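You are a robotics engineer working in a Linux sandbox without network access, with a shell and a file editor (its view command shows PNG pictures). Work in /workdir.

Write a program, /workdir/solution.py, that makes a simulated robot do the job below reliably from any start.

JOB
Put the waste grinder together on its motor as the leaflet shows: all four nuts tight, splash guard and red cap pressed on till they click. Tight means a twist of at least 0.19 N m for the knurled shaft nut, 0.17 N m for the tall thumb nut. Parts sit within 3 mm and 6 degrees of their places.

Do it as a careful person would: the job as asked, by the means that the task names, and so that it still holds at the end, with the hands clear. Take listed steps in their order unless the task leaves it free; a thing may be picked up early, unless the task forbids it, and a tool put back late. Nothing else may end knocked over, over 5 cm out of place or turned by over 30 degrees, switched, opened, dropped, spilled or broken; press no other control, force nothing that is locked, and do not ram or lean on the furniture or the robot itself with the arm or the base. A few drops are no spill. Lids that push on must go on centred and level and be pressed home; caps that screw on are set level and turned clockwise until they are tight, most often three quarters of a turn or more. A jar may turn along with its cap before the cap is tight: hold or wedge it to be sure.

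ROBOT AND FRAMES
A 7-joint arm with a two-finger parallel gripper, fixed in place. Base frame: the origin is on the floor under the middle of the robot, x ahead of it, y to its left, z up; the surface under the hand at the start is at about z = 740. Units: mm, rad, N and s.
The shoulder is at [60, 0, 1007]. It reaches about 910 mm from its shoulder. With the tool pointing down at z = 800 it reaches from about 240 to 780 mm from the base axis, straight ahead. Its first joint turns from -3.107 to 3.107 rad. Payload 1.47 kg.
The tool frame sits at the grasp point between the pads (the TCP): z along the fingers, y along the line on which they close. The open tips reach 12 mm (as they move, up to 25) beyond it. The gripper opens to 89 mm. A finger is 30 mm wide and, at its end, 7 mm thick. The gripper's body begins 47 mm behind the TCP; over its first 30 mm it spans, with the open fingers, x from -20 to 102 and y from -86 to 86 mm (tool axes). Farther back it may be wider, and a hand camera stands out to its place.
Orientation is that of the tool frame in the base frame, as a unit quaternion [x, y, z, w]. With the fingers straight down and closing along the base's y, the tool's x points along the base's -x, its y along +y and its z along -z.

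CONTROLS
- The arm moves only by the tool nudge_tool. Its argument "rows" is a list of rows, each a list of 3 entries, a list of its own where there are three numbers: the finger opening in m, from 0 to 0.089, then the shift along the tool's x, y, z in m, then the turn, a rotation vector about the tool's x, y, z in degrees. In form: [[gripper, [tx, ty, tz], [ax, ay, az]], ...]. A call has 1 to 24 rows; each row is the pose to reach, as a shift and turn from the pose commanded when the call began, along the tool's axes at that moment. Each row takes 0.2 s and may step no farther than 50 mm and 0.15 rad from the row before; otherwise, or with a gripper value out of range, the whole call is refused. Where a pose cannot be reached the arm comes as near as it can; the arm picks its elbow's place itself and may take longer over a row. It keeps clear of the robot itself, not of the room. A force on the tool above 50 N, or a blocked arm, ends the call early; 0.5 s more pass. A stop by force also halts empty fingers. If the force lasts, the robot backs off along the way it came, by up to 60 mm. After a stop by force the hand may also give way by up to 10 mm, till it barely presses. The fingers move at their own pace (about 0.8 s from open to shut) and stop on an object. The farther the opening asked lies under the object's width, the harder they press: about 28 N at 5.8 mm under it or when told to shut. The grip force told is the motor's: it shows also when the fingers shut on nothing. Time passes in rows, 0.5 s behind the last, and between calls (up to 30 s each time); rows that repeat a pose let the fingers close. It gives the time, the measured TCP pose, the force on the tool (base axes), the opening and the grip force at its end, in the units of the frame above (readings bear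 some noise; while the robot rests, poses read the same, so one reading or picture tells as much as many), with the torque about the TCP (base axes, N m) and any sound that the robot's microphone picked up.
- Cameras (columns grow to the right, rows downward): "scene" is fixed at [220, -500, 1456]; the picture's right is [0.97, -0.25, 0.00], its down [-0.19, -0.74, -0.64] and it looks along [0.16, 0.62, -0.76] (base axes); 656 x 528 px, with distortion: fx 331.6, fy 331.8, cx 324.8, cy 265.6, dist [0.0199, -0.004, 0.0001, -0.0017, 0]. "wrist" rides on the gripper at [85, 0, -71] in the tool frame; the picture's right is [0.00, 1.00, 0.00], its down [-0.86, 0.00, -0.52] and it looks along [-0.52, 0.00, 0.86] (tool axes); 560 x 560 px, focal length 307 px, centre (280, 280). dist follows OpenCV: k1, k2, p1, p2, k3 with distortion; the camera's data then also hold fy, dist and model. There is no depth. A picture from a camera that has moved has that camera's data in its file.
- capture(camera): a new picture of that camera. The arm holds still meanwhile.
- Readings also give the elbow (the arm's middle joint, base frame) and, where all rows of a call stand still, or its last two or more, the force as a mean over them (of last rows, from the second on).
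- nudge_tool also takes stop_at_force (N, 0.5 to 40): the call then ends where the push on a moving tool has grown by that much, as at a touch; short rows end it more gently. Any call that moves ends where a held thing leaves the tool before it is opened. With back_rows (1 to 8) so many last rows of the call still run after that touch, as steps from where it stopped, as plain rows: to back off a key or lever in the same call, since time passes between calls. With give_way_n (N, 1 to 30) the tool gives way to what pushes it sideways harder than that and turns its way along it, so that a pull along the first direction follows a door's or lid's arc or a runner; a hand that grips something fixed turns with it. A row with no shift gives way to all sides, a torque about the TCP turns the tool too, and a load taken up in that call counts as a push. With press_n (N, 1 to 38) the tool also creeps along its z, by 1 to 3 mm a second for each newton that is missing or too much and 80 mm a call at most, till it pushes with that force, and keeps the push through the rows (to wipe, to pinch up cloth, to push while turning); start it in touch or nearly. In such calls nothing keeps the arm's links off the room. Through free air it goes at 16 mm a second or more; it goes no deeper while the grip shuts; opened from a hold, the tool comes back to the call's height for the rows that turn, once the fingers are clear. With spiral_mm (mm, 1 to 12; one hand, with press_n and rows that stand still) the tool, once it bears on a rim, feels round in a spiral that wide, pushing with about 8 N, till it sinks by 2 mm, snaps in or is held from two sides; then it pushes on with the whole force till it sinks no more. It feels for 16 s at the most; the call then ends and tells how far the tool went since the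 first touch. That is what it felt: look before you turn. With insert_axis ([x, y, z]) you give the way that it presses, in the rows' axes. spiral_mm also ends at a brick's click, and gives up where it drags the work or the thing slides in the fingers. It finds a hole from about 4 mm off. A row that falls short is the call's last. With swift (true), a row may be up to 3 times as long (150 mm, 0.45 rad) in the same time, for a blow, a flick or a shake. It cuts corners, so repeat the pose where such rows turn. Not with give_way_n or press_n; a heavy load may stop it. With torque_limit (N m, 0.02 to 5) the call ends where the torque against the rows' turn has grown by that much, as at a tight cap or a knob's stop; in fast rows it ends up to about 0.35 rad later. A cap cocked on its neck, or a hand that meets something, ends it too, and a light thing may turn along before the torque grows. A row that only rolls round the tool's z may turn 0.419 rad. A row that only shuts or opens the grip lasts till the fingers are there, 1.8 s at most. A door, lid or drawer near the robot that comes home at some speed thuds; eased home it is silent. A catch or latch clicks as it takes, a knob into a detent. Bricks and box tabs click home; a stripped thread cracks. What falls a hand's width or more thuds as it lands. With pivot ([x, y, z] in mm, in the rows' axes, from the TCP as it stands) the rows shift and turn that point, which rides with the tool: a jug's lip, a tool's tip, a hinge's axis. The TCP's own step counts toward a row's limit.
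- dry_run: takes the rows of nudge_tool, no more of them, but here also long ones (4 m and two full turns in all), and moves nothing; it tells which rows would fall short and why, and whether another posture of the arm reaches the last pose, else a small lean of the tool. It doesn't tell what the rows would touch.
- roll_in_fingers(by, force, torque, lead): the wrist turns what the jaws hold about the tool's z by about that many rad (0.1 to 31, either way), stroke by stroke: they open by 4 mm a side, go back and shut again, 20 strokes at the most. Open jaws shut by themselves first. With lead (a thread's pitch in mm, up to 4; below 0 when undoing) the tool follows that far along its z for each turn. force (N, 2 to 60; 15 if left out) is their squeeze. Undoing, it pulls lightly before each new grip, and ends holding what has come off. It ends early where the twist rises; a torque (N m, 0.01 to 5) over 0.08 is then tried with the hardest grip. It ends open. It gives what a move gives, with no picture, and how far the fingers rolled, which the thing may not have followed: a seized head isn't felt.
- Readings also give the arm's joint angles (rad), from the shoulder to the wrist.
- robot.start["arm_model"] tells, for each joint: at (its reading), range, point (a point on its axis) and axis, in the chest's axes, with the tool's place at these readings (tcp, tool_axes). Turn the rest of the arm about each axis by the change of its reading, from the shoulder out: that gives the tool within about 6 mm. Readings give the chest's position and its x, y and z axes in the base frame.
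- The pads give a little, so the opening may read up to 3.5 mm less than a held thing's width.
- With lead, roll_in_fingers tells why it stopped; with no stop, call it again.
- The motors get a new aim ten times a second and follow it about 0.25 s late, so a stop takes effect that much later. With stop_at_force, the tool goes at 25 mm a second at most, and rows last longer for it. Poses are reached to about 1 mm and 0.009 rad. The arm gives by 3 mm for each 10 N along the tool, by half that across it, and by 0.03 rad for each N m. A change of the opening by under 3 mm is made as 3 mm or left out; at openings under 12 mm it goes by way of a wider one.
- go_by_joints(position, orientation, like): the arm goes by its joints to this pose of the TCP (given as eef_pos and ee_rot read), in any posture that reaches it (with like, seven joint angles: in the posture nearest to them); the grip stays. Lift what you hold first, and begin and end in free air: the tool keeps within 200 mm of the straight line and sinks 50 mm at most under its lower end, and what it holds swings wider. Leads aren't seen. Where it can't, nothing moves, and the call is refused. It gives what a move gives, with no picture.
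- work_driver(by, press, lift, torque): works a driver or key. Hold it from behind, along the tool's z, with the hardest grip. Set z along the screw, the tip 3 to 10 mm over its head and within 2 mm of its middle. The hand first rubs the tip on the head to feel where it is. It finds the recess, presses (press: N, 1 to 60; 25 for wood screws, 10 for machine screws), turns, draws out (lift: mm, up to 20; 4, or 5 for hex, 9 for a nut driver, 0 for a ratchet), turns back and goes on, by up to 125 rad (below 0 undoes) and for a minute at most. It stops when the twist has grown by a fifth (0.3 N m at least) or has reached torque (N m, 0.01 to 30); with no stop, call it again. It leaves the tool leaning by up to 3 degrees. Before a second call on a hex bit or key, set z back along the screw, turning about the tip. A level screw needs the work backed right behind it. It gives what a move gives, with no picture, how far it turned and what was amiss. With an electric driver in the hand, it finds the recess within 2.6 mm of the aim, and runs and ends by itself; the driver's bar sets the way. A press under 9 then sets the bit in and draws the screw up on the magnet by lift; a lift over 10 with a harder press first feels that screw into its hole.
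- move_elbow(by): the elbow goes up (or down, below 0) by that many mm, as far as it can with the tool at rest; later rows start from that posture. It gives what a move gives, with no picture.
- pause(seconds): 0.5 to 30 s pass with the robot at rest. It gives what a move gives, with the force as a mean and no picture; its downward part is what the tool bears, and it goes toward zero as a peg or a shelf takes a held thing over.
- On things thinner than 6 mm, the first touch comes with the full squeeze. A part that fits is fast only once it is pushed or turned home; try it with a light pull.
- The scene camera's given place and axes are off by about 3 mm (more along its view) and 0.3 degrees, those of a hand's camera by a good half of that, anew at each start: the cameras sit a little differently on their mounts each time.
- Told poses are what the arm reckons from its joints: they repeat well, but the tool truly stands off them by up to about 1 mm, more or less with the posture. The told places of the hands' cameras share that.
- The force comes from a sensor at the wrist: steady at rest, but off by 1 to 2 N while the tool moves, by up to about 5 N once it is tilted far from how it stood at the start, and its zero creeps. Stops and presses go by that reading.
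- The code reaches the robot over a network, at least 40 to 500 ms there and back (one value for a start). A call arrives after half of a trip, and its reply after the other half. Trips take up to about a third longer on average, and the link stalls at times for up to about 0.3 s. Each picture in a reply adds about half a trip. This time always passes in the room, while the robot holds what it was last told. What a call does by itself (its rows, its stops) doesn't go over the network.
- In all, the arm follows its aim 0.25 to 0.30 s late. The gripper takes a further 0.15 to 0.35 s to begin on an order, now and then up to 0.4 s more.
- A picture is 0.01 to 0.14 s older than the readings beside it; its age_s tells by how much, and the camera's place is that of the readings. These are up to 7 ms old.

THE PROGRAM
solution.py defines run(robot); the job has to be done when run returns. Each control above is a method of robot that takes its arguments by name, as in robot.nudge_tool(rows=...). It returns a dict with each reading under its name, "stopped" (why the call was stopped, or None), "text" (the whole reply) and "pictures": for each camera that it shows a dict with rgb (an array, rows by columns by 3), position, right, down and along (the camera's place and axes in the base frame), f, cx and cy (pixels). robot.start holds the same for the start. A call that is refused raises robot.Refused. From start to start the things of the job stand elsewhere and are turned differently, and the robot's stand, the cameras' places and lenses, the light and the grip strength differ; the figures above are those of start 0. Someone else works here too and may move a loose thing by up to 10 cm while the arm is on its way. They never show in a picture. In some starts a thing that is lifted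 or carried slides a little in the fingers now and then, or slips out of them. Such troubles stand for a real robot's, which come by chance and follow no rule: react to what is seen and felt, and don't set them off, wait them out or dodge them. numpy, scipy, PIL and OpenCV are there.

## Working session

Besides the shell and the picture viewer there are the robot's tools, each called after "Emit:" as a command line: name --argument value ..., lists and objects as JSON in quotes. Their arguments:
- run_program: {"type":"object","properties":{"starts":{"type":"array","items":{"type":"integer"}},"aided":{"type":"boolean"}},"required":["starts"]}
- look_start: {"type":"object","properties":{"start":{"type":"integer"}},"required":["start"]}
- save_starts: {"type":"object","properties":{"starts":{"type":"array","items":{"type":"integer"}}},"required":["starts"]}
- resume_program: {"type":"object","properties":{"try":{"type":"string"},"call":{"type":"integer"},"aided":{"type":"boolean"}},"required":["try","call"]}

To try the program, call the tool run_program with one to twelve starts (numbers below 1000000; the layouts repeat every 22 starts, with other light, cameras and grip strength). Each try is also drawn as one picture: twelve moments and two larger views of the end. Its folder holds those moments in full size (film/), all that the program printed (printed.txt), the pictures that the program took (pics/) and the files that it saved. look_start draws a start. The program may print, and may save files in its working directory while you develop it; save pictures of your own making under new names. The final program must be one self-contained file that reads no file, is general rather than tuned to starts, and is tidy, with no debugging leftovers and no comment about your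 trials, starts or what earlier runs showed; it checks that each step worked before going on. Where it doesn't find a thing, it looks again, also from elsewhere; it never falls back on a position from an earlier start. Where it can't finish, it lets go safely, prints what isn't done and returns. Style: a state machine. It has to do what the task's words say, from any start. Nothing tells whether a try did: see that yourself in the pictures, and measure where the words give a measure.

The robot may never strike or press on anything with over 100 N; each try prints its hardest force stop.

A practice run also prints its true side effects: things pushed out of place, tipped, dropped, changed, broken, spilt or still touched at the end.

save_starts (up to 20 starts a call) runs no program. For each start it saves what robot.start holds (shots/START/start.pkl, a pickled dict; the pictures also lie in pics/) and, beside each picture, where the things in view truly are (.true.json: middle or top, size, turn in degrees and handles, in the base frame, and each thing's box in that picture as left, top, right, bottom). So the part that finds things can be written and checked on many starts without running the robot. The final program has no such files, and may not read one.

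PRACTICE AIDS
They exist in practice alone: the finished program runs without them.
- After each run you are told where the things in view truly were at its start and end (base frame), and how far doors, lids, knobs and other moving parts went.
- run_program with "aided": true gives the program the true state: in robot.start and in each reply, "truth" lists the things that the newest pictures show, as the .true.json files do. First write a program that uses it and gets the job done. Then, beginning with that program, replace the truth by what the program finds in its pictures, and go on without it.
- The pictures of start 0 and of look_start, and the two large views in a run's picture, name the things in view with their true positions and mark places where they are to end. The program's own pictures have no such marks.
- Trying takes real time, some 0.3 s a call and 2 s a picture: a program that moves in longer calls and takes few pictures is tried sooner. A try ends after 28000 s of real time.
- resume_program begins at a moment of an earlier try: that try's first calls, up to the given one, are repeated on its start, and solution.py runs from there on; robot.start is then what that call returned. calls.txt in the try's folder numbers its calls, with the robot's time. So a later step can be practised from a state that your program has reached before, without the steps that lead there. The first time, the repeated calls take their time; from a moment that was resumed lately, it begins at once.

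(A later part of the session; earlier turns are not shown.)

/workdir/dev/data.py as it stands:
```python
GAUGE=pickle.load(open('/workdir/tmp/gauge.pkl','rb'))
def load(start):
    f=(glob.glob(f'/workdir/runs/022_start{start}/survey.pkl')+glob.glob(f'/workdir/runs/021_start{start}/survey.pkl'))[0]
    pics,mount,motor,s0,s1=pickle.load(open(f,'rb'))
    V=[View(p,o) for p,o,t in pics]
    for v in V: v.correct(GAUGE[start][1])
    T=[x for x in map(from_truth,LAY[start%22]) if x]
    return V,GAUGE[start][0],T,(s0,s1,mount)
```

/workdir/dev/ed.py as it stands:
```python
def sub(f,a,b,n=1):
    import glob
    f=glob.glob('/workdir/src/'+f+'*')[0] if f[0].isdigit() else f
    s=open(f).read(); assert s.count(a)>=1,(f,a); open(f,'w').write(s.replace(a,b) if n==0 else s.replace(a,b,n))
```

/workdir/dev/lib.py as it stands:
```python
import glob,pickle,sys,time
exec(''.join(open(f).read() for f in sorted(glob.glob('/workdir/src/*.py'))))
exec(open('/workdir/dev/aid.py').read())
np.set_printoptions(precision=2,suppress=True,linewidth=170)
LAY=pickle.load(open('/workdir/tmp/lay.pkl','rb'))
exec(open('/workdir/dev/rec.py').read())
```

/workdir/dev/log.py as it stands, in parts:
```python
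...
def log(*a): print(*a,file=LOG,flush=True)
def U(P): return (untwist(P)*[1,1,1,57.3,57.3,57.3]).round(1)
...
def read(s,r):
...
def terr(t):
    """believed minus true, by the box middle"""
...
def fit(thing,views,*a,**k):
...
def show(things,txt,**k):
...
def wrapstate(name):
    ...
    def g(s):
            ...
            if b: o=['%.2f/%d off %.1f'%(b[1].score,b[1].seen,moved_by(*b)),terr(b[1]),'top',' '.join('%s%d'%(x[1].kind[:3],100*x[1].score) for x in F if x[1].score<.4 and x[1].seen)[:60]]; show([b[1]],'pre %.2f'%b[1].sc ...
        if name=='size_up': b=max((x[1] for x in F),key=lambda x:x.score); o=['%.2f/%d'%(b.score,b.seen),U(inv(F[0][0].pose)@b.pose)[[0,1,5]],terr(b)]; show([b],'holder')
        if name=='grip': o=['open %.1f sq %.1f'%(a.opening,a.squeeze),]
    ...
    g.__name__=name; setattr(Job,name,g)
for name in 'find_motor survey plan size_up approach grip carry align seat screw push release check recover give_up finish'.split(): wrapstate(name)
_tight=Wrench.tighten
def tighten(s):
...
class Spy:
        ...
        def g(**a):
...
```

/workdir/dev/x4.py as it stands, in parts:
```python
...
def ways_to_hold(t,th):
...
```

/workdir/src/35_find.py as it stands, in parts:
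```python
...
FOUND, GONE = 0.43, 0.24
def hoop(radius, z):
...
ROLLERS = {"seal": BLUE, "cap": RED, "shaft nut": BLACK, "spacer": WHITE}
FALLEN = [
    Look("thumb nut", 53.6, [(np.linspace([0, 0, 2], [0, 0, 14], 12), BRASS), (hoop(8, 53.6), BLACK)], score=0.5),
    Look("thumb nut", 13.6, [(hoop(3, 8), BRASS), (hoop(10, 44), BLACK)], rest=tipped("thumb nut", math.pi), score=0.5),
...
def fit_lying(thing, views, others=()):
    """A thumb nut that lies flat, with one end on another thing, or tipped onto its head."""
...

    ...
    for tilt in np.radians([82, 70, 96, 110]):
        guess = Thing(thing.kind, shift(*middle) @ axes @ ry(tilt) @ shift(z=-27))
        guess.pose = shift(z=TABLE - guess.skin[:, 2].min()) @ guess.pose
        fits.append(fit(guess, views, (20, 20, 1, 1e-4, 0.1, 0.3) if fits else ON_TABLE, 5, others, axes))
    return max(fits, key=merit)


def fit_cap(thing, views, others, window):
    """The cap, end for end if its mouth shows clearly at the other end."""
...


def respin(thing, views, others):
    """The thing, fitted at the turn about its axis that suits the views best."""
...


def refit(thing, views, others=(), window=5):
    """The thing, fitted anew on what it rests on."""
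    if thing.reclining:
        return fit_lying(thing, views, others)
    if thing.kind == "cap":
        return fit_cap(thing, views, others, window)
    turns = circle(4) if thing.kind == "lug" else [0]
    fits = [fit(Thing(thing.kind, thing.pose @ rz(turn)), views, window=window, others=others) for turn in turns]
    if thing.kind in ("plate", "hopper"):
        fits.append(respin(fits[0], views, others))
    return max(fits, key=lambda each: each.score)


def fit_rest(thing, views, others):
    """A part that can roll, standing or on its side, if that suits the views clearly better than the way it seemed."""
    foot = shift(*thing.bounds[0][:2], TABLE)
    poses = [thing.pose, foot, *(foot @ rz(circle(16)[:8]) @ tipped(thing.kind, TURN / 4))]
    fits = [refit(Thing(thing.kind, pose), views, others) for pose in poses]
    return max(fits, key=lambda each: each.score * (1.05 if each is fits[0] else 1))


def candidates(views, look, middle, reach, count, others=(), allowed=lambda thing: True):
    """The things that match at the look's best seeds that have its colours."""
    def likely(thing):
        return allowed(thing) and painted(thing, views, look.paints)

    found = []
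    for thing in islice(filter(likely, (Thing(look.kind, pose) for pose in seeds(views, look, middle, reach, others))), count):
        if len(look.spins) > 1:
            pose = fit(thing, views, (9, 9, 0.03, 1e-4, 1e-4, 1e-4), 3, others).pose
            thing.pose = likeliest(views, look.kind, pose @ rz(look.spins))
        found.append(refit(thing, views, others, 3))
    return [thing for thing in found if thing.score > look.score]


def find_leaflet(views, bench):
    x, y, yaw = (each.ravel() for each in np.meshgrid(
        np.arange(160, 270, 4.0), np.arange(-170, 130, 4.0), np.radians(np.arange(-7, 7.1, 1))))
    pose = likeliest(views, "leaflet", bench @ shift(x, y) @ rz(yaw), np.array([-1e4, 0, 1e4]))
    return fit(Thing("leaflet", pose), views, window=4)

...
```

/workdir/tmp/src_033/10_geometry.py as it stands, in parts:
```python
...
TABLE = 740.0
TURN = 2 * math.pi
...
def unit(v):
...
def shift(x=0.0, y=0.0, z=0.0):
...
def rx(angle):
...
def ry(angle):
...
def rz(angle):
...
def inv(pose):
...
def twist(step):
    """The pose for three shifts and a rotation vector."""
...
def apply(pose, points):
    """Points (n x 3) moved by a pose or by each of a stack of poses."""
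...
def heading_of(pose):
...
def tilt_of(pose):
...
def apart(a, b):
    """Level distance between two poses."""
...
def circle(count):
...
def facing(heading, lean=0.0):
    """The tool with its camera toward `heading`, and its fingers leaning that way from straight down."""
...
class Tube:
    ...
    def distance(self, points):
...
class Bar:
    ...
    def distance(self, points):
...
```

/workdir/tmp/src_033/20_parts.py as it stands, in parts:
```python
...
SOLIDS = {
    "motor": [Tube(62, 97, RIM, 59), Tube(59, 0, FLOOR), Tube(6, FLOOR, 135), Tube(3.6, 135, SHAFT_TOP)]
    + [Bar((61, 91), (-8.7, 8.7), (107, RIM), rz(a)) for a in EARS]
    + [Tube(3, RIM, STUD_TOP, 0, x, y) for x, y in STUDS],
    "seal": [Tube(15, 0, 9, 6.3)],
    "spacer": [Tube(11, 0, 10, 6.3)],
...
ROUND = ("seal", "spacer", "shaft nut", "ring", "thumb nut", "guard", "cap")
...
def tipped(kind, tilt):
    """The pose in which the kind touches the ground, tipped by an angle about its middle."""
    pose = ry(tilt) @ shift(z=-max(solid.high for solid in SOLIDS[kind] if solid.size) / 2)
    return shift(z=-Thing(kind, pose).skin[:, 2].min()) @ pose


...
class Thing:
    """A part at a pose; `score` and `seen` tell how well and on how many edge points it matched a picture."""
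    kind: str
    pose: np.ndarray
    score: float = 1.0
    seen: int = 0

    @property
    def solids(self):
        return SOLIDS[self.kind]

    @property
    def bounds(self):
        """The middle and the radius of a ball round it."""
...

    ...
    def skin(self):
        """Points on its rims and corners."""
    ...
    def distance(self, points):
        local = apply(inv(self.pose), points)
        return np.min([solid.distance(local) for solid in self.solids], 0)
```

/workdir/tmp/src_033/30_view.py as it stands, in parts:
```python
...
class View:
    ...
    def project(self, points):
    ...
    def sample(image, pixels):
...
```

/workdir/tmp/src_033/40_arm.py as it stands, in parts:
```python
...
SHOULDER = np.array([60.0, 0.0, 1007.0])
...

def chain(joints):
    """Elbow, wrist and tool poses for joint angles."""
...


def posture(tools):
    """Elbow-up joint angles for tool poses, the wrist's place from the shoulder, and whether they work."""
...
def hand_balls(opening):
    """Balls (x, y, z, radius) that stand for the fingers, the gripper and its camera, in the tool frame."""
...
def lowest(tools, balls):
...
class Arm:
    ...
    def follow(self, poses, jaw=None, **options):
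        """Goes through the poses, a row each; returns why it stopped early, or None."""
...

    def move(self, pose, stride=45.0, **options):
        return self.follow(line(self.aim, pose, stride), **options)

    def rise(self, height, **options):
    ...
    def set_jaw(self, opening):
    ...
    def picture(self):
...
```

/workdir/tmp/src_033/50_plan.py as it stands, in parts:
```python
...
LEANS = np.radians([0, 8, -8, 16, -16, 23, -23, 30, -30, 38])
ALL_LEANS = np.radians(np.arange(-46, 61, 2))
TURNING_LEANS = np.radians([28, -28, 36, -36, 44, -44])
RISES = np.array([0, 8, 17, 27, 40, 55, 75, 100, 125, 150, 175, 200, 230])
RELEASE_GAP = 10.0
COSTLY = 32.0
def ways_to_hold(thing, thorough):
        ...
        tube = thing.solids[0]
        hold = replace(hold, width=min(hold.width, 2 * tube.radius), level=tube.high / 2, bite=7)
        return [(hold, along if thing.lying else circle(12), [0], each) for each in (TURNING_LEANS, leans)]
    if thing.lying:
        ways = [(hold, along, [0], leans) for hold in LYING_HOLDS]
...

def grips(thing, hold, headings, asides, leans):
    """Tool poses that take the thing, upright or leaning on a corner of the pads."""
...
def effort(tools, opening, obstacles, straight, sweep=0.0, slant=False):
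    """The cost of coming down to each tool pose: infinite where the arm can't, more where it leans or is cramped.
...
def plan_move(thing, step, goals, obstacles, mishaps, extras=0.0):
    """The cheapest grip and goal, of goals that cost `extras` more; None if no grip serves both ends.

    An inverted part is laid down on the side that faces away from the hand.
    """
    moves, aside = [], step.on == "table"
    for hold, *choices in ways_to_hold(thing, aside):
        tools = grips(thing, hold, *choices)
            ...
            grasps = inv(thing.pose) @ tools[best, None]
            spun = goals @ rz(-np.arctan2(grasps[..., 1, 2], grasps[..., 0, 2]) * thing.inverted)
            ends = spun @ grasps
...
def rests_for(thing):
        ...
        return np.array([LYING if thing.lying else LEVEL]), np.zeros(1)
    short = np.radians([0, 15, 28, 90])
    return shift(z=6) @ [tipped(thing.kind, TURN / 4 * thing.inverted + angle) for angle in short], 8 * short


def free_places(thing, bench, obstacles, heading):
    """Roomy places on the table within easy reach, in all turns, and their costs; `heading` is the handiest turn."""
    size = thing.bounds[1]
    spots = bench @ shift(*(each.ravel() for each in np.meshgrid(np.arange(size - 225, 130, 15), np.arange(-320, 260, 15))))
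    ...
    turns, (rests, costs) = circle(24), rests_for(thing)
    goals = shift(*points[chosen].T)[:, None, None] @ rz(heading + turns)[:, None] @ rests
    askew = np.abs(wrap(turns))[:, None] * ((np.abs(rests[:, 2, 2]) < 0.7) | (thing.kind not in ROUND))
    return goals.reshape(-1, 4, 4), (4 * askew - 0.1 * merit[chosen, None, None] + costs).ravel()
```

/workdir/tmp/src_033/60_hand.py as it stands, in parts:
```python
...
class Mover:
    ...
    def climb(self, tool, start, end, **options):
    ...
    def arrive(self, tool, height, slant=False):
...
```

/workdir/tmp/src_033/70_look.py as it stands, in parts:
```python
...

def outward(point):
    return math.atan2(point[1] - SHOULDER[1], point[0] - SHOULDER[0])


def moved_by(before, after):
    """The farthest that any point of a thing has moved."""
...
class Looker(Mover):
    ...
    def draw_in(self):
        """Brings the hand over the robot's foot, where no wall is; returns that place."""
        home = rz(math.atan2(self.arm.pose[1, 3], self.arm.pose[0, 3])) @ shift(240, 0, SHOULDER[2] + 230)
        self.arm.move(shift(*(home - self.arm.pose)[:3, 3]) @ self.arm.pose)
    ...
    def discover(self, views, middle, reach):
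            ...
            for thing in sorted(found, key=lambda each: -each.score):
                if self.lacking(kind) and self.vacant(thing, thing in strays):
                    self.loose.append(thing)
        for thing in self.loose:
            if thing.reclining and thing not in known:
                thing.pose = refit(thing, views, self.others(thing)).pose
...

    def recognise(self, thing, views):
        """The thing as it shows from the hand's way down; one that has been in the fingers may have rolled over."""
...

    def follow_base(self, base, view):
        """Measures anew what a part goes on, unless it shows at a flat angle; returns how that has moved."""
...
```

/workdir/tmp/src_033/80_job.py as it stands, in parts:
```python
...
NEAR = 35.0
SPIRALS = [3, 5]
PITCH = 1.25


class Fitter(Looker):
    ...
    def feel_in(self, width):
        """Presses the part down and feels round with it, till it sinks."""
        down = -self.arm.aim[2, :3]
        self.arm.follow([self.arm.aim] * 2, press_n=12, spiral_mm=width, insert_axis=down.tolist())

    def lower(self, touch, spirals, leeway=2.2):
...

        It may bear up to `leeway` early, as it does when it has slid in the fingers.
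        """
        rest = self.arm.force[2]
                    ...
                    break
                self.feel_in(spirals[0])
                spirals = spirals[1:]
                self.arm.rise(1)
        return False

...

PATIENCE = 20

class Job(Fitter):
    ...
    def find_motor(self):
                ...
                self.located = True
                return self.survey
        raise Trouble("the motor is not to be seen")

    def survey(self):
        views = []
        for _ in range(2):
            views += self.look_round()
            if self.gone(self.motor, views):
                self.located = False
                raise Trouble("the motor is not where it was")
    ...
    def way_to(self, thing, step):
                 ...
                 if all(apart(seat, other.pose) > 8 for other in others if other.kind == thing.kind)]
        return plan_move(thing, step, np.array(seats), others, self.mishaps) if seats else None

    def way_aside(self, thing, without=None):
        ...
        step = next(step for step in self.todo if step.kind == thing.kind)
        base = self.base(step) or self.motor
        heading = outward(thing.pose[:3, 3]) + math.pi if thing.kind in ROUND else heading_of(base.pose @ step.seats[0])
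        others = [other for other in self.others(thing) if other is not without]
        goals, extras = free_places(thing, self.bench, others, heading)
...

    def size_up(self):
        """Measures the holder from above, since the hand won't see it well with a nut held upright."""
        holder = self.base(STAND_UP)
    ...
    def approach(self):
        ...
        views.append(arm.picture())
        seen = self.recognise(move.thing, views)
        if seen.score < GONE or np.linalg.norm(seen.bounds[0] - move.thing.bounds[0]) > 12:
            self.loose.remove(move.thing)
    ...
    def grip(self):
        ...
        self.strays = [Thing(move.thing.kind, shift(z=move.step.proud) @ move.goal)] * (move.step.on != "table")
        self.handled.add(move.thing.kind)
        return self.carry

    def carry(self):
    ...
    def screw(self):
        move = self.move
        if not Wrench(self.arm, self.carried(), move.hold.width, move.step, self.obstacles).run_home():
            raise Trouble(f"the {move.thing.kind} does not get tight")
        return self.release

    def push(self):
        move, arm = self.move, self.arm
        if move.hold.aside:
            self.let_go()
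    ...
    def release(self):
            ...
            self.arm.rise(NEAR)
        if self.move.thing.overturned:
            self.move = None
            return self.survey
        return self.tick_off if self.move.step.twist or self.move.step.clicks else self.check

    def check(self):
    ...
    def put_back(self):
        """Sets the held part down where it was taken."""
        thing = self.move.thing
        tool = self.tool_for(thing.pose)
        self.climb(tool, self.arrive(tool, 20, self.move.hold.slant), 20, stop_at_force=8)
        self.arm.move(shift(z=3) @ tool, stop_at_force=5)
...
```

```bash
cd /workdir
cat > tmp/e8.py <<'E'
exec(open('/workdir/dev/ed.py').read())
# ---- parts
sub('20','''    """A part at a pose; `score` and `seen` tell how well and on how many edge points it matched a picture."""
    kind: str
    pose: np.ndarray
    score: float = 1.0
    seen: int = 0
''','''    """A part at a pose; `score` and `seen` tell how well and on how many edge points it matched a picture.

    It is `doubtful` as long as it isn't known which way up it has landed.
    """
    kind: str
    pose: np.ndarray
    score: float = 1.0
    seen: int = 0
    doubtful: bool = False
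''')
sub('20','''        return np.min([solid.distance(local) for solid in self.solids], 0)
''','''        return np.min([solid.distance(local) for solid in self.solids], 0)

    def upended(self):
        return replace(self, pose=self.pose @ shift(z=self.solids[0].high) @ rx(math.pi))

    def grounded(self):
        return replace(self, pose=shift(z=TABLE - self.skin[:, 2].min()) @ self.pose)

    def settled(self):
        """The thing at rest on the table, after it has tipped back to the last quarter turn."""
        excess = (tilt_of(self.pose) + 0.05) % (TURN / 4) - 0.05
        hinge, middle = unit(np.cross(self.pose[:3, 2], [0, 0, 1])), shift(*self.bounds[0])
        return replace(self, pose=middle @ twist(np.r_[0, 0, 0, excess * hinge]) @ inv(middle) @ self.pose).grounded()
''')
# ---- finding
sub('35','''        guess = Thing(thing.kind, shift(*middle) @ axes @ ry(tilt) @ shift(z=-27))
        guess.pose = shift(z=TABLE - guess.skin[:, 2].min()) @ guess.pose
''','''        guess = Thing(thing.kind, shift(*middle) @ axes @ ry(tilt) @ shift(z=-27)).grounded()
''')
s=open('/workdir/src/35_find.py').read()
a=s.index('def fit_cap('); b=s.index('def respin(')
s=s[:a]+s[b:]
a=s.index('def refit('); b=s.index('def candidates(')
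s=s[:a]+'''def refit(thing, views, others=(), window=5):
    """The thing, fitted anew on what it rests on."""
    if thing.reclining:
        return fit_lying(thing, views, others)
    turns = circle(4) if thing.kind == "lug" and not thing.lying else [0]
    fits = [fit(Thing(thing.kind, thing.pose @ rz(turn)), views, window=window, others=others) for turn in turns]
    if thing.kind in ("motor", "plate", "hopper"):
        fits.append(respin(fits[0], views, others))
    return max(fits, key=lambda each: each.score)


def fit_around(thing, views, others, reach):
    """The thing, fitted from where it was and from places round that."""
    poses = [thing.pose, *shift(*hoop(reach, 0)[::2].T) @ thing.pose]
    return max((refit(Thing(thing.kind, pose), views, others, 8) for pose in poses), key=lambda each: each.score)


def fit_rest(thing, views, others):
    """A part that has dropped or tipped, the way that it has come to rest."""
    fits = [fit_around(thing, views, others, 6)]
    if thing.kind in ROLLERS:
        foot = shift(*thing.bounds[0][:2], TABLE)
        sides = foot @ rz(thing.heading + circle(16)[np.r_[-3:5]]) @ tipped(thing.kind, TURN / 4)
        fits += [refit(Thing(thing.kind, pose), views, others, 8) for pose in (foot, *sides)]
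    seen = max(fits, key=lambda each: each.score)
    return right_way_round(seen, views) if seen.kind in MOUTHS else seen


def mouth_contrast(thing, views):
    """How much the face that should be the underside changes in lightness toward its middle; None if it is hidden."""
    contrasts = []
    for view in views:
        if unit(apply(inv(thing.pose), view.eye[None])[0])[2] < -0.3:
            pixels = view.project(apply(thing.pose, np.vstack([hoop(radius, 0) for radius in MOUTHS[thing.kind]])))
            inner, outer = np.log(view.sample(view.smooth, pixels).mean(1) + 3).reshape(2, -1)
            contrasts += [np.abs(inner - outer).mean()] * int(view.sample(view.free, pixels).all())
    return np.median(contrasts) if contrasts else None


def right_way_round(thing, views):
    """The thing, end for end if the mouth of its underside shows at the other end."""
    if thing.lying and thing.kind != "cap":
        return thing
    ends = [thing, thing.upended()]
    return max(ends, key=lambda end: mouth_contrast(end, views) or CLEAR_MOUTH)


'''+s[b:]
s=s.replace('''FALLEN = [
''','''# The radii of a ring in the mouth or chamfer that only the underside has, and of one on the flat round it.
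MOUTHS = {"cap": (6.0, 9.5), "shaft nut": (5.0, 8.0), "lug": (4.8, 6.6)}
CLEAR_MOUTH = 0.27
FALLEN = [
''')
s=s.replace('''    if thing.kind in ("motor", "plate", "hopper"):''','''    if thing.kind in ("motor", "plate", "hopper"):''')
open('/workdir/src/35_find.py','w').write(s)
# ---- arm
sub('40','''        self.arm''' if 0 else '''    def move(self, pose''','''    def move(self, pose''')
# ---- plan
sub('50','TURNING_LEANS = np.radians([28, -28, 36, -36, 44, -44])','TURNING_LEANS = np.radians([28, -28, 36, -36, 44, -44, 52, 60])')
sub('50','''        hold = replace(hold, width=min(hold.width, 2 * tube.radius), level=tube.high / 2, bite=7)
        return [(hold, along if thing.lying else circle(12), [0], each) for each in (TURNING_LEANS, leans)]
''','''        height = (thing.pose @ shift(z=tube.high / 2))[2, 3] - TABLE
        hold = replace(hold, width=min(hold.width, 2 * tube.radius), level=tube.high / 2, bite=min(7, height - 1.2))
        headings = circle(12) if thing.inverted and thing.kind in ROUND else along
        return [(hold, headings, [0], each) for each in (TURNING_LEANS, leans)]
''')
sub('50','''    An inverted part is laid down on the side that faces away from the hand.
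    """
    moves, aside = [], step.on == "table"
''','''    A round part that is upside down is laid on the side that faces away from the hand.
    """
    moves, aside, spins = [], step.on == "table", thing.inverted and thing.kind in ROUND
''')
sub('50','grasps[..., 0, 2]) * thing.inverted)','grasps[..., 0, 2]) * spins)')
sub('50','''    short = np.radians([0, 15, 28, 90])
    return shift(z=6) @ [tipped(thing.kind, TURN / 4 * thing.inverted + angle) for angle in short], 8 * short
''','''    angles = np.linspace(0, TURN / 4, 31)
    poses = np.array([tipped(thing.kind, TURN / 4 * thing.inverted + angle) for angle in angles])
    balance = np.argmax([Thing(thing.kind, pose).bounds[0][2] for pose in poses])
    short, drops = [0, round(0.3 * balance), round(0.6 * balance), -1], np.array([[2.5], [6]])
    return (shift(z=drops) @ poses[short]).reshape(-1, 4, 4), (8 * angles[short] + 0.3 * drops).ravel()
''')
# ---- looking
sub('70','''                if self.lacking(kind) and self.vacant(thing, thing in strays):
                    self.loose.append(thing)
''','''                if self.lacking(kind) and self.vacant(thing, thing in strays):
                    thing.doubtful = kind in self.handled and kind in (*ROLLERS, *MOUTHS) and thing not in strays
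                    self.loose.append(thing)
''')
s=open('/workdir/src/70_look.py').read()
a=s.index('    def recognise('); b=s.index('    def follow_base(')
s=s[:a]+'''    def look_closely(self, thing):
        """Pictures of a small part from all sides that there is room for."""
        views = []
        self.arm.set_jaw(60)
        for side in thing.heading + circle(4):
            headings, leans, heights = np.meshgrid(side + np.array([0, 0.3, -0.3]), LEANS, [50, 75])
            tools = shift(*thing.bounds[0]) @ facing(headings, leans) @ shift(z=-heights)
            costs = effort(tools, 60, self.obstacles, 0) + np.abs(headings - side) + heights / 10
            if costs.min() < COSTLY:
                tool = tools.reshape(-1, 4, 4)[costs.argmin()]
                self.climb(tool, self.arrive(tool, 0), 0, stop_at_force=8)
                views.append(self.arm.picture())
        return views

    def follow_motor(self, views):
        """Takes note if the motor has been shifted or turned; tells whether it is still about there."""
        top = next((thing for thing in self.built if thing.kind == "hopper"), self.motor)
        seen = fit(top, views, window=5, others=self.others(top))
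        if seen.score < FOUND:
            seen = fit_around(top, views, self.others(top), 14)
        if seen.score > FOUND and moved_by(top, seen) > 4:
            self.place_motor(seen.pose @ inv(top.pose) @ self.motor.pose)
        return seen.score > GONE

'''+s[b:]
open('/workdir/src/70_look.py','w').write(s)
# ---- job
sub('80','''        """Presses the part down and feels round with it, till it sinks."""
        down = -self.arm.aim[2, :3]
        self.arm.follow([self.arm.aim] * 2, press_n=12, spiral_mm=width, insert_axis=down.tolist())
''','''        """Presses the part down and feels round with it; tells whether it has sunk or is held from two sides."""
        down = -self.arm.aim[2, :3]
        end = self.arm.follow([self.arm.aim] * 2, press_n=12, spiral_mm=width, insert_axis=down.tolist())
        self.check_hold()
        self.arm.rise(1)
        return "two sides" in str(end)
''')
sub('80','''                self.feel_in(spirals[0])
                spirals = spirals[1:]
                self.arm.rise(1)
''','''                leeway, spirals = SLIDE if self.feel_in(spirals[0]) else leeway, spirals[1:]
''')
sub('80','''SPIRALS = [3, 5]
''','''SPIRALS = [3, 5]
SLIDE = 8.0
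''')
sub('80','''        It may bear up to `leeway` early, as it does when it has slid in the fingers.
''','''        It may bear up to `leeway` early, as it does when it has slid in the fingers; more, once it is felt to be in.
''')
sub('80','PATIENCE = 20','PATIENCE = 30')
sub('80','''            if self.gone(self.motor, views):
''','''            if not self.follow_motor(views):
''')
sub('80','''            return self.survey
        step = self.todo[0]
''','''            return self.survey
        if any(thing.doubtful for thing in self.loose):
            return self.examine
        step = self.todo[0]
''')
sub('80','''        return plan_move(thing, step, np.array(seats), others, self.mishaps) if seats else None
''','''        if step.twist and seats and apart(seats[0], thing.pose) < 8:
            seats = [min(seats, key=lambda seat: abs(heading_of(inv(seat) @ thing.pose)))]
        return plan_move(thing, step, np.array(seats), others, self.mishaps) if seats else None
''')
sub('80','''    def size_up(self):
''','''    def examine(self):
        """Finds out which way up a small part has landed."""
        thing = next(thing for thing in self.loose if thing.doubtful)
        views = self.look_closely(thing)
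        self.loose.remove(thing)
        seen = fit_rest(thing, views, self.obstacles) if views else replace(thing, doubtful=False)
        self.loose += [seen] * (seen.score > FOUND)
        self.surveyed = False
        return self.plan

    def size_up(self):
''')
sub('80','''        seen = self.recognise(move.thing, views)
''','''        seen = refit(move.thing, views if move.thing.lying else views[-1:], self.others(move.thing), 8)
''')
sub('80','''        self.handled.add(move.thing.kind)
        return self.carry
''','''        self.handled.add(move.thing.kind)
        return self.screw if move.step.twist and apart(move.thing.pose, move.goal) < 8 else self.carry
''')
sub('80','''        move = self.move
        if not Wrench(self.arm,''','''        move = self.move
        slid = self.height_over(move.goal) - move.step.proud
        if slid > 2.2:
            self.arm.set_jaw(move.hold.width + RELEASE_GAP)
            self.arm.rise(-slid)
            self.arm.set_jaw(0)
            self.check_hold()
        if not Wrench(self.arm,''')
sub('80','''        if self.move.thing.overturned:
            self.move = None
            return self.survey
''','''        if self.move.thing.overturned:
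            self.loose.append(Thing(self.move.thing.kind, self.move.goal, doubtful=True).settled())
            self.move = None
            return self.plan
''')
sub('80','''        """Sets the held part down where it was taken."""
        thing = self.move.thing
        tool = self.tool_for(thing.pose)
''','''        """Sets the held part down where it was taken; a nut that has caught on its thread stays there."""
        thing = self.move.thing
        if self.move.step.twist and (apart(thing.pose, self.move.goal) < 8 or self.arm.rise(12, stop_at_force=8)):
            self.let_go()
            return
        tool = self.tool_for(thing.pose)
''')
sub('/workdir/dev/log.py',"survey plan size_up","survey plan examine size_up")
sub('/workdir/dev/log.py',"        if name=='size_up':","""        if name=='examine':
            b=s.loose[-1]; V=DEV['close']; o=[DEV['closely'].kind,'was tilt %.0f'%math.degrees(tilt_of(DEV['closely'].pose)),'views',len(V),'best %.2f'%max([x[1].score for x in F]+[0]),'|',b.kind,'%.2f tilt %.0f'%(b.score,math.degrees(tilt_of(b.pose))),terr(b)]
            if b.kind in MOUTHS: o+=['mouth',[np.round([mouth_contrast(e,[v]) or 0 for v in V],2).tolist() for e in (b,b.upended())]]
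            for v in V: DEV['view']=v; show([b],'exam',size=45)
        if name=='size_up':""")
sub('/workdir/dev/log.py',"_tight=Wrench","""_close=Looker.look_closely
def look_closely(s,t): DEV['closely']=t; DEV['close']=_close(s,t); return DEV['close']
Looker.look_closely=look_closely
_fm=Looker.follow_motor
def follow_motor(s,V):
    P=s.motor.pose.copy(); t0=time.process_time(); r=_fm(s,V); log('     motor %.2f fits %d'%(max(x[1].score for x in DEV['fits'] if x[1].kind in('motor','hopper')),len(DEV['fits'])),U(inv(P)@s.motor.pose)[[0,1,5]],'%.0fs'%(time.process_time()-t0)); return r
Looker.follow_motor=follow_motor
_tight=Wrench""")
E
python tmp/e8.py && cat tmp/v2.py | head -30
```

```text
# offline: discover on recorded surveys, then the whole plan chain with the real Job
exec(open('/workdir/dev/lib.py').read()); exec(open('/workdir/dev/data.py').read())
import os,resource
class FakeArm:
    opening=30; aim=pose=np.eye(4)
def mid(t): return (t.pose@shift(z=26.8))[:3,3] if t.kind=='thumb nut' else t.bounds[0]
def job_for(s,redo):
    j=Job.__new__(Job); j.arm=FakeArm(); j.held=j.move=None; j.slant=False; j.todo=list(LEAFLET); j.tries=0; j.mishaps=[]; j.surveyed=True
    f=f'tmp/job{s}.pkl'
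    if redo or not os.path.exists(f):
        V,M,T,x=load(s); V=V[6:]; j.bench=M; j.built=[Thing('motor',M)]; j.loose=[]; leaf=find_leaflet(V,M); j.room=[Thing('room',M),leaf,Thing('easel',leaf.pose)]
        j.discover(V,(M@shift(30,-30))[:3,3],440); o=[]
        for c in j.loose:
            C=[t for t in T if t.kind==c.kind]
            if not C: continue
            t=min(C,key=lambda t:np.linalg.norm(mid(c)-mid(t))); e=np.linalg.norm(mid(c)-mid(t)); dy=math.degrees(wrap(2*(c.heading-t.heading))/2)
            if e>3.2 or c.score<.5 or c.kind=='plate' and abs(dy)>3 or c.lying and (c.leaning or t.leaning): o.append('%s%d(e%.0f y%.0f t%.0f/%.0f)'%(c.kind[:3],c.score*100,e,dy,math.degrees(tilt_of(c.pose)),math.degrees(tilt_of(t.pose))))
        print(s%22,'SEE',*o,[k for k in STOCK if j.lacking(k)],'%dMB'%(resource.getrusage(0).ru_maxrss/1024),flush=True)
        pickle.dump((j.bench,j.built,j.loose,j.room),open(f,'wb'))
    j.bench,j.built,j.loose,j.room=pickle.load(open(f,'rb')); return j
if 'A' not in globals():
  for s in map(int,sys.argv[2:]):
    t0=time.time(); j=job_for(s,sys.argv[1]=='redo'); out=[]
    while j.todo:
        try: nx=j.plan()
        except Trouble as e: out.append('!!'+str(e)); j.todo.pop(0); continue
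        if nx.__name__!='approach': out.append('!!'+nx.__name__); break
        m=j.move; j.loose.remove(m.thing); j.arm.aim=j.arm.pose=m.tool; j.arm.opening=m.hold.width; j.slant=m.hold.slant; j.held=Thing(m.thing.kind,inv(m.tool)@m.thing.pose)
        ways={low:j.low_way(low,raised(j.tool_for(m.goal),m.step.drop)) for low in (30,50,70)}
        low=max(ways,key=lambda low: len(ways[low]) - low / 25 + 9 * (len(ways[low]) == WAY_MARKS)); w=ways[low]
```

```bash
cd /workdir && ls tmp/job*.pkl | wc -l && cat > tmp/y3.py <<'E'
A=1; exec(open('/workdir/tmp/v2.py').read())
for s in map(int,sys.argv[1:]):
  for kind in ('lug','shaft nut','cap','seal','thumb nut'):
    j=job_for(s,False); j.strays=[]
    while j.todo[0].kind!=kind:
        st=j.todo.pop(0); t=next(t for t in j.loose if t.kind==st.kind); j.loose.remove(t); j.built.append(Thing(st.kind,j.base(st).pose@st.seats[0]))
    t=next(t for t in j.loose if t.kind==kind); out=[]; t0=time.time()
    t.pose=shift(*t.bounds[0][:2],TABLE)@rz(t.heading+s)@tipped(kind,math.pi if kind!='seal' else TURN/4)
    for k in range(4):
        if not t.overturned: break
        m=j.way_aside(t)
        if not m: out.append('NONE'); break
        end=m.goal@inv(t.pose)@m.tool; g=Thing(kind,m.goal)
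        out.append('[%.0f>%.0f lean %.0f>%.0f drop %.1f fing %.1f c%.1f]'%(math.degrees(tilt_of(t.pose)),math.degrees(tilt_of(m.goal)),math.degrees(math.asin(m.tool[2,0])),math.degrees(math.asin(end[2,0])),g.skin[:,2].min()-TABLE,lowest(end,hand_balls(m.hold.width+10))-TABLE,m.cost))
        t.pose=g.settled().pose
        if t.reclining: break
    print(s%22,kind,*out,'end %.0f z %.1f'%(math.degrees(tilt_of(t.pose)),t.skin[:,2].min()-TABLE),'%.0fs'%(time.time()-t0),flush=True)
E
ls tmp/job*.pkl | head -30 | tr '\n' ' '; python tmp/y3.py 22 23 25 2>&1 | tail -20
```

```text
8
tmp/job23.pkl tmp/job25.pkl tmp/job26.pkl tmp/job27.pkl tmp/job28.pkl tmp/job33.pkl tmp/job35.pkl tmp/job37.pkl Traceback (most recent call last):
  File "/workdir/tmp/y3.py", line 4, in <module>
    j=job_for(s,False); j.strays=[]
  File "<string>", line 12, in job_for
  File "<string>", line 1384, in discover
AttributeError: 'Job' object has no attribute 'strays'
```

```bash
cd /workdir && sed -i 's/j.surveyed=True$/j.surveyed=True; j.strays=[]; j.handled=set()/' tmp/v2.py && (python tmp/y3.py 23 25 > tmp/o1.txt 2>&1 & python tmp/y3.py 26 28 > tmp/o2.txt 2>&1; wait; cat tmp/o1.txt tmp/o2.txt)
```

```text
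Traceback (most recent call last):
  File "/workdir/tmp/y3.py", line 8, in <module>
    t.pose=shift(*t.bounds[0][:2],TABLE)@rz(t.heading+s)@tipped(kind,math.pi if kind!='seal' else TURN/4)
                                                         ~~~~~~^^^^^^^^^^^^^^^^^^^^^^^^^^^^^^^^^^^^^^^^^^
  File "<string>", line 249, in tipped
ValueError: The truth value of an array with more than one element is ambiguous. Use a.any() or a.all()
Traceback (most recent call last):
  File "/workdir/tmp/y3.py", line 8, in <module>
    t.pose=shift(*t.bounds[0][:2],TABLE)@rz(t.heading+s)@tipped(kind,math.pi if kind!='seal' else TURN/4)
                                                         ~~~~~~^^^^^^^^^^^^^^^^^^^^^^^^^^^^^^^^^^^^^^^^^^
  File "<string>", line 249, in tipped
ValueError: The truth value of an array with more than one element is ambiguous. Use a.any() or a.all()
```

```bash
cd /workdir && python - <<'E'
exec(open('/workdir/dev/ed.py').read())
sub('20','pose = ry(tilt) @ shift(z=-max(solid.high for solid in SOLIDS[kind] if solid.size) / 2)','pose = ry(tilt) @ shift(*-Thing(kind, np.eye(4)).bounds[0])')
E
(python tmp/y3.py 23 25 > tmp/o1.txt 2>&1 & python tmp/y3.py 26 28 > tmp/o2.txt 2>&1; wait; cat tmp/o1.txt tmp/o2.txt)
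```

```text
1 lug [180>99 lean 60>-21 drop 2.5 fing 6.0 c1.1] [90>39 lean -36>15 drop 2.5 fing 7.0 c2.4] end 0 z 0.0 19s
1 shaft nut [180>111 lean 44>-25 drop 2.2 fing 2.3 c2.2] NONE end 90 z 0.0 14s
1 cap [180>114 lean 44>-22 drop 2.0 fing 2.2 c0.9] NONE end 90 z 0.0 15s
1 seal [90>90 lean -2>-2 drop 2.5 fing 11.3 c7.5] [90>90 lean -0>0 drop 2.5 fing 11.3 c5.0] [90>90 lean 0>0 drop 2.5 fing 11.3 c5.0] [90>90 lean -0>0 drop 2.5 fing 11.3 c5.0] end 90 z 0.0 35s
1 thumb nut [180>126 lean -44>10 drop 2.1 fing 22.7 c2.1] end 90 z 0.0 13s
3 lug [180>180 lean 2>2 drop 2.5 fing 3.9 c5.9] [180>180 lean -0>-0 drop 2.5 fing 3.9 c5.5] [180>180 lean -0>-0 drop 2.5 fing 3.9 c5.5] [180>180 lean -0>-0 drop 2.5 fing 3.9 c5.5] end 180 z 0.0 35s
3 shaft nut [180>111 lean 44>-25 drop 2.0 fing 2.3 c2.3] NONE end 90 z 0.0 19s
Traceback (most recent call last):
  File "/workdir/tmp/y3.py", line 6, in <module>
    st=j.todo.pop(0); t=next(t for t in j.loose if t.kind==st.kind); j.loose.remove(t); j.built.append(Thing(st.kind,j.base(st).pose@st.seats[0]))
                        ~~~~^^^^^^^^^^^^^^^^^^^^^^^^^^^^^^^^^^^^^^^
StopIteration
4 lug [180>105 lean 44>-31 drop 6.0 fing 7.2 c3.7] [90>39 lean -36>15 drop 2.5 fing 7.0 c2.0] end 0 z 0.0 17s
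4 shaft nut [180>111 lean -36>33 drop 5.5 fing 4.0 c1.7] NONE end 90 z 0.0 20s
4 cap [180>114 lean 44>-22 drop 1.9 fing 2.1 c0.8] NONE end 90 z 0.0 15s
4 seal [90>42 lean -28>20 drop 2.5 fing 5.2 c2.0] end 0 z 0.0 9s
4 thumb nut [180>126 lean -44>10 drop 2.1 fing 22.7 c1.7] end 90 z 0.0 11s
6 lug [180>99 lean 44>-37 drop 2.5 fing 1.3 c7.5] [90>39 lean 28>-23 drop 2.5 fing 4.9 c2.4] end 0 z 0.0 22s
6 shaft nut [180>111 lean 28>-41 drop 5.8 fing 2.8 c1.8] NONE end 90 z 0.0 10s
6 cap [180>114 lean 28>-38 drop 5.3 fing 2.4 c1.9] NONE end 90 z 0.0 13s
6 seal [90>90 lean -26>-26 drop 2.5 fing 11.2 c13.5] [90>21 lean 60>-9 drop 2.5 fing 1.8 c2.4] end 0 z 0.0 22s
6 thumb nut [180>126 lean 28>-26 drop 2.0 fing 18.4 c1.7] end 90 z 0.0 13s
```

```bash
cd /workdir && python - <<'E'
exec(open('/workdir/dev/ed.py').read())
s=open('/workdir/src/20_parts.py').read()
a=s.index('        excess = (tilt_of'); 
s=s[:a]+'''        tilt = (tilt_of(self.pose) + 0.05) // (TURN / 4) * TURN / 4
        foot = shift(*self.bounds[0][:2], TABLE) @ rz(self.heading + math.pi * self.inverted)
        return replace(self, pose=foot @ tipped(self.kind, tilt))
'''
open('/workdir/src/20_parts.py','w').write(s)
E
cat > tmp/y4.py <<'E'
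A=1; exec(open('/workdir/tmp/v2.py').read())
for s,kind,tilt in ((23,'seal',90),(25,'lug',180)):
    j=job_for(s,False); j.strays=[]
    while j.todo[0].kind!=kind:
        st=j.todo.pop(0); t=next(t for t in j.loose if t.kind==st.kind); j.loose.remove(t); j.built.append(Thing(st.kind,j.base(st).pose@st.seats[0]))
    t=next(t for t in j.loose if t.kind==kind)
    t.pose=shift(*t.bounds[0][:2],TABLE)@rz(t.heading+s)@tipped(kind,math.radians(tilt))
    m=j.way_aside(t); t.pose=Thing(kind,m.goal).settled().pose
    print(kind,t.bounds[0],'out',outward(t.bounds[0]),'head',t.heading)
    others=j.others(t); goals,extras=free_places(t,j.bench,others,outward(t.bounds[0])+math.pi)
    hold,*ch=ways_to_hold(t,True)[0]; tools=grips(t,hold,*ch); tk=effort(tools,hold.width+hold.gap,others+[t],15)
    ends=goals@(inv(t.pose)@tools[:,None]); pt=effort(ends,hold.width+10,others,20)
    low=lowest(ends,hand_balls(hold.width+10))-TABLE
    for k in range(len(tools)): print('%4.0f j7 %.1f take %.1f'%(math.degrees(math.asin(tools[k][2,0])),posture(tools[k])[0][6],tk[k]),pt[k].reshape(-1,8).min(0).round(1),low[k].reshape(-1,8).max(0).round(0))
E
python tmp/y4.py
```

```text
seal [215.18 469.45 755.  ] out 1.251536425430991 head -2.3426207509403056
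  28 j7 -2.9 take 4.0 [inf inf inf inf inf inf inf inf] [-158.  -62.  -12.   11. -155.  -59.   -8.   15.]
  28 j7 1.8 take inf [inf inf inf inf inf inf inf inf] [-57.  -5.   5.  11. -54.  -2.   9.  15.]
 -28 j7 -1.4 take inf [inf inf inf inf inf inf inf inf] [-14.  -5.   5.  11. -11.  -2.   9.  15.]
 -28 j7 0.3 take 3.2 [inf inf inf inf inf inf inf inf] [-158. -108.  -65.   11. -155. -105.  -62.   15.]
  36 j7 -2.9 take 4.6 [inf inf inf inf inf inf inf inf] [-189.  -95.  -28.   11. -185.  -91.  -25.   15.]
  36 j7 2.3 take inf [inf inf 0.8 inf inf inf 0.8 inf] [-39.  -4.   7.  11. -36.  -0.  11.  15.]
 -36 j7 -0.9 take inf [inf inf 0.8 inf inf inf 0.8 inf] [-15.  -4.   7.  11. -11.  -0.  11.  15.]
 -36 j7 0.3 take 3.8 [inf inf inf inf inf inf inf inf] [-189. -118.  -80.   11. -185. -115.  -76.   15.]
  44 j7 -2.9 take 5.2 [inf inf inf inf inf inf inf inf] [-217. -129.  -44.   11. -213. -126.  -41.   15.]
  44 j7 2.6 take inf [inf inf 0.3 inf inf inf 0.3 inf] [-20.  -2.  10.  11. -17.   1.  14.  15.]
 -44 j7 -0.6 take inf [inf inf 0.3 inf inf inf 0.3 inf] [-14.  -2.  10.   9. -10.   1.  14.  13.]
 -44 j7 0.3 take 4.4 [inf inf inf inf inf inf inf inf] [-217. -129.  -94.    9. -213. -126.  -90.   13.]
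  52 j7 -2.8 take 6.4 [inf inf inf inf inf inf inf inf] [-242. -162.  -67.   11. -238. -158.  -63.   14.]
  52 j7 2.8 take inf [inf inf 0.3 inf inf inf 0.3 inf] [-13.  -0.  11.  11.  -9.   3.  14.  14.]
  60 j7 -2.8 take inf [inf inf inf inf inf inf inf inf] [-262. -192. -102.   11. -259. -188.  -98.   14.]
  60 j7 2.9 take inf [inf 0.6 0.8 inf inf 0.6 0.8 inf] [-11.   2.   9.  11.  -8.   5.  12.  14.]
lug [ 494.68 -155.47  745.5 ] out -0.3434867238659297 head -1.51733044235916
  28 j7 2.1 take 4.1 [inf inf inf inf inf inf inf inf] [-47. -24.  -8.   4. -43. -20.  -5.   7.]
  28 j7 -2.5 take 4.4 [inf inf inf inf inf inf inf inf] [-144. -105.  -77.    4. -141. -101.  -74.    7.]
 -28 j7 0.7 take 5.2 [inf inf inf  2. inf inf inf  2.] [-144. -115. -107.    4. -141. -112. -103.    7.]
 -28 j7 -1.0 take 3.7 [inf inf inf  2. inf inf inf  2.] [-4. -2. -0.  4. -1.  2.  3.  7.]
  36 j7 2.3 take 5.0 [inf inf inf inf inf inf inf inf] [-28.  -4.   1.   4. -24.  -1.   5.   7.]
  36 j7 -2.6 take inf [inf inf inf inf inf inf inf inf] [-176. -139. -112.    4. -173. -135. -109.    7.]
 -36 j7 0.6 take inf [inf inf inf inf inf inf inf inf] [-176. -139. -117.    4. -173. -135. -113.    7.]
 -36 j7 -0.8 take 4.5 [inf inf inf inf inf inf inf inf] [-4. -1.  1.  4. -0.  3.  5.  7.]
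  44 j7 2.5 take 6.4 [inf inf 2.3 inf inf inf 2.3 inf] [-8.  1.  4.  4. -5.  5.  7.  7.]
  44 j7 -2.6 take inf [inf inf inf inf inf inf inf inf] [-205. -171. -146.    4. -202. -167. -143.    7.]
 -44 j7 0.5 take inf [inf inf inf inf inf inf inf inf] [-205. -171. -146.    2. -202. -167. -143.    6.]
 -44 j7 -0.7 take inf [inf inf inf inf inf inf inf inf] [-2.  1.  4.  2.  1.  5.  7.  6.]
  52 j7 2.6 take 16.0 [inf 2.1 1.6 inf inf 2.1 1.6 inf] [-0.  4.  6.  4.  3.  7. 10.  7.]
  52 j7 -2.6 take inf [inf inf inf inf inf inf inf inf] [-231. -200. -178.    4. -227. -197. -174.    7.]
  60 j7 2.7 take inf [2.2 1.5 1.1 inf 2.2 1.5 1.1 inf] [ 2.  6.  9.  4.  5. 10. 12.  7.]
  60 j7 -2.7 take inf [inf inf inf inf inf inf inf inf] [-252. -226. -206.    4. -248. -223. -203.    7.]
```

```bash
cd /workdir && python - <<'E'
exec(open('/workdir/dev/ed.py').read())
sub('50','''    """Roomy places on the table within easy reach, in all turns, and their costs; `heading` is the handiest turn."""
''','''    """Roomy places on the table within easy reach, in all turns, and their costs.

    An upright part is handiest at `heading`, any other in line with the arm.
    """
''')
sub('50','''    goals = shift(*points[chosen].T)[:, None, None] @ rz(heading + turns)[:, None] @ rests
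''','''    if thing.lying or thing.inverted:
        heading = np.array([outward(points[k]) for k in chosen])[:, None] + math.pi * thing.reclining
    goals = (shift(*points[chosen].T)[:, None] @ rz(heading + turns))[:, :, None] @ rests
''')
sub('50','(8 * angles[short] + 0.3 * drops).ravel()','(12 * angles[short] + 0.3 * drops).ravel()')
sub('70','''def outward(point):
    return math.atan2(point[1] - SHOULDER[1], point[0] - SHOULDER[0])


''','')
sub('40','''def chain(joints):''','''def outward(point):
    return math.atan2(point[1] - SHOULDER[1], point[0] - SHOULDER[0])


def chain(joints):''')
sub('80','''        base = self.base(step) or self.motor
        heading = outward(thing.pose[:3, 3]) + math.pi if thing.kind in ROUND else heading_of(base.pose @ step.seats[0])
''','''        heading = heading_of((self.base(step) or self.motor).pose @ step.seats[0])
''')
E
sed -i 's/st=j.todo.pop(0); t=next(t for t in j.loose if t.kind==st.kind); j.loose.remove(t); j.built/st=j.todo.pop(0); t=next((t for t in j.loose if t.kind==st.kind),None); t and j.loose.remove(t); j.built/; s/t=next(t for t in j.loose if t.kind==kind); out=\[\]/t=next((t for t in j.loose if t.kind==kind),None) or j.loose[-1]; t.kind=kind; out=[]/' tmp/y3.py
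(python tmp/y3.py 23 25 33 37 > tmp/o1.txt 2>&1 & python tmp/y3.py 26 28 27 35 > tmp/o2.txt 2>&1; wait; cat tmp/o1.txt tmp/o2.txt)
```

```text
1 lug [180>99 lean 60>-21 drop 2.5 fing 6.0 c5.0] [90>39 lean -36>15 drop 2.5 fing 7.0 c7.0] end 0 z 0.0 22s
1 shaft nut [180>111 lean 44>-25 drop 2.2 fing 2.3 c6.0] [90>18 lean 60>-12 drop 2.5 fing 2.4 c2.1] end 0 z 0.0 24s
1 cap [180>114 lean 60>-6 drop 2.3 fing 6.4 c4.9] [90>15 lean 52>-23 drop 6.0 fing 3.0 c2.8] end 0 z 0.0 23s
1 seal [90>90 lean 2>2 drop 2.5 fing 11.3 c14.6] [90>42 lean -36>12 drop 2.5 fing 7.4 c4.7] end 0 z 0.0 20s
1 thumb nut [180>126 lean -44>10 drop 2.1 fing 22.7 c3.6] end 90 z 0.0 10s
3 lug [180>180 lean 0>0 drop 2.5 fing 3.9 c12.3] [180>105 lean -36>39 drop 2.5 fing 1.4 c10.7] [90>90 lean 0>0 drop 2.5 fing 12.2 c16.5] [90>90 lean 6>6 drop 2.5 fing 12.2 c13.6] end 90 z 0.0 32s
3 shaft nut [180>111 lean 44>-25 drop 2.0 fing 2.3 c6.1] [90>90 lean -0>-0 drop 2.5 fing 8.9 c16.2] [90>90 lean 0>0 drop 2.5 fing 8.9 c16.1] [90>90 lean 0>0 drop 2.5 fing 8.9 c16.1] end 90 z 0.0 34s
3 cap [180>114 lean 44>-22 drop 1.8 fing 2.1 c6.5] [90>90 lean 0>0 drop 2.5 fing 6.9 c16.2] [90>15 lean 52>-23 drop 6.0 fing 3.0 c2.4] end 0 z 0.0 28s
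3 seal [90>42 lean 28>-20 drop 2.5 fing 5.1 c6.9] end 0 z 0.0 11s
3 thumb nut [180>126 lean -44>10 drop 2.0 fing 22.7 c3.6] end 90 z 0.0 9s
11 lug NONE end 180 z 0.0 0s
11 shaft nut [180>111 lean 60>-9 drop 2.2 fing 6.4 c5.5] [90>33 lean -36>21 drop 2.5 fing 4.0 c3.7] end 0 z 0.0 24s
11 cap [180>114 lean -36>30 drop 6.0 fing 3.7 c6.9] [90>15 lean 60>-15 drop 2.5 fing 1.2 c1.4] end 0 z 0.0 23s
11 seal [90>42 lean -28>20 drop 2.5 fing 5.1 c6.6] end 0 z 0.0 10s
11 thumb nut [180>126 lean -36>18 drop 5.5 fing 23.8 c6.7] end 90 z 0.0 13s
15 lug [180>105 lean 60>-15 drop 2.5 fing 8.8 c5.5] [90>39 lean 28>-23 drop 2.5 fing 4.9 c9.5] end 0 z 0.0 20s
15 shaft nut [180>111 lean -28>41 drop 6.7 fing 2.8 c6.6] [90>18 lean 44>-28 drop 6.0 fing 2.1 c4.2] end 0 z 0.0 19s
15 cap [180>114 lean 60>-6 drop 1.8 fing 6.4 c5.3] [90>30 lean -28>32 drop 2.5 fing 1.1 c6.1] end 0 z 0.0 18s
15 seal [90>90 lean 6>6 drop 2.5 fing 11.2 c15.4] [90>90 lean 2>2 drop 2.5 fing 11.2 c12.1] [90>90 lean 2>2 drop 2.5 fing 11.2 c12.1] [90>90 lean 2>2 drop 2.5 fing 11.2 c12.1] end 90 z 0.0 35s
15 thumb nut [180>126 lean -36>18 drop 2.0 fing 20.3 c6.3] end 90 z 0.0 12s
4 lug [180>105 lean 44>-31 drop 2.5 fing 3.7 c6.4] [90>39 lean 52>1 drop 2.5 fing 11.6 c7.0] end 0 z 0.0 23s
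4 shaft nut [180>111 lean -36>33 drop 5.5 fing 4.0 c6.6] [90>33 lean -28>29 drop 2.5 fing 2.3 c4.2] end 0 z 0.0 21s
4 cap [180>114 lean 60>-6 drop 2.4 fing 6.3 c4.7] [90>15 lean 52>-23 drop 6.0 fing 3.0 c3.1] end 0 z 0.0 26s
4 seal [90>42 lean -28>20 drop 2.5 fing 5.2 c4.9] end 0 z 0.0 11s
4 thumb nut [180>126 lean -44>10 drop 2.1 fing 22.7 c3.5] end 90 z 0.0 11s
6 lug [180>180 lean 0>0 drop 2.5 fing 3.9 c11.6] [180>180 lean 0>0 drop 2.5 fing 3.9 c11.3] [180>180 lean 0>0 drop 2.5 fing 3.9 c11.3] [180>180 lean 0>0 drop 2.5 fing 3.9 c11.3] end 180 z 0.0 41s
6 shaft nut [180>111 lean -36>33 drop 5.4 fing 4.0 c6.7] [90>18 lean 60>-12 drop 2.5 fing 2.4 c1.9] end 0 z 0.0 19s
6 cap [180>114 lean -36>30 drop 5.6 fing 3.7 c6.9] [90>90 lean 0>0 drop 2.5 fing 6.9 c11.4] [90>30 lean -28>32 drop 2.5 fing 1.1 c3.8] end 0 z 0.0 29s
6 seal [90>90 lean -26>-26 drop 2.5 fing 11.2 c23.4] [90>42 lean -28>20 drop 2.5 fing 5.1 c6.4] end 0 z 0.0 19s
6 thumb nut [180>126 lean -36>18 drop 2.4 fing 20.3 c7.0] end 90 z 0.0 10s
5 lug [180>105 lean 44>-31 drop 2.5 fing 3.7 c7.3] [90>39 lean -44>7 drop 2.5 fing 9.5 c6.4] end 0 z 0.0 25s
5 shaft nut [180>111 lean 44>-25 drop 1.9 fing 2.3 c5.7] [90>33 lean 28>-29 drop 2.5 fing 2.3 c3.8] end 0 z 0.0 20s
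5 cap [180>114 lean 60>-6 drop 1.9 fing 6.4 c5.1] [90>15 lean 52>-23 drop 6.0 fing 3.0 c2.9] end 0 z 0.0 22s
5 seal [90>90 lean -0>-0 drop 2.5 fing 11.2 c11.7] [90>90 lean 0>0 drop 2.5 fing 11.2 c11.3] [90>90 lean 0>0 drop 2.5 fing 11.2 c11.3] [90>90 lean 0>0 drop 2.5 fing 11.2 c11.3] end 90 z 0.0 36s
5 thumb nut [180>126 lean -36>18 drop 2.5 fing 20.3 c7.1] end 90 z 0.0 11s
13 lug [180>180 lean 0>0 drop 2.5 fing 3.8 c12.2] [180>99 lean -28>53 drop 6.0 fing 1.6 c7.7] [90>39 lean -44>7 drop 2.5 fing 9.5 c5.3] end 0 z 0.0 27s
13 shaft nut [180>111 lean 36>-33 drop 5.9 fing 4.0 c7.0] [90>33 lean 44>-13 drop 2.5 fing 6.4 c3.8] end 0 z 0.0 21s
13 cap [180>114 lean -36>30 drop 5.3 fing 3.7 c7.0] [90>30 lean 44>-16 drop 2.5 fing 4.9 c3.4] end 0 z 0.0 19s
13 seal [90>90 lean -0>-0 drop 2.5 fing 11.2 c14.1] [90>90 lean 2>2 drop 2.5 fing 11.2 c12.5] [90>90 lean 6>6 drop 2.5 fing 11.2 c12.9] [90>90 lean 6>6 drop 2.5 fing 11.2 c12.9] end 90 z 0.0 14s
13 thumb nut [180>126 lean -36>18 drop 2.1 fing 20.3 c7.0] end 90 z 0.0 6s
```

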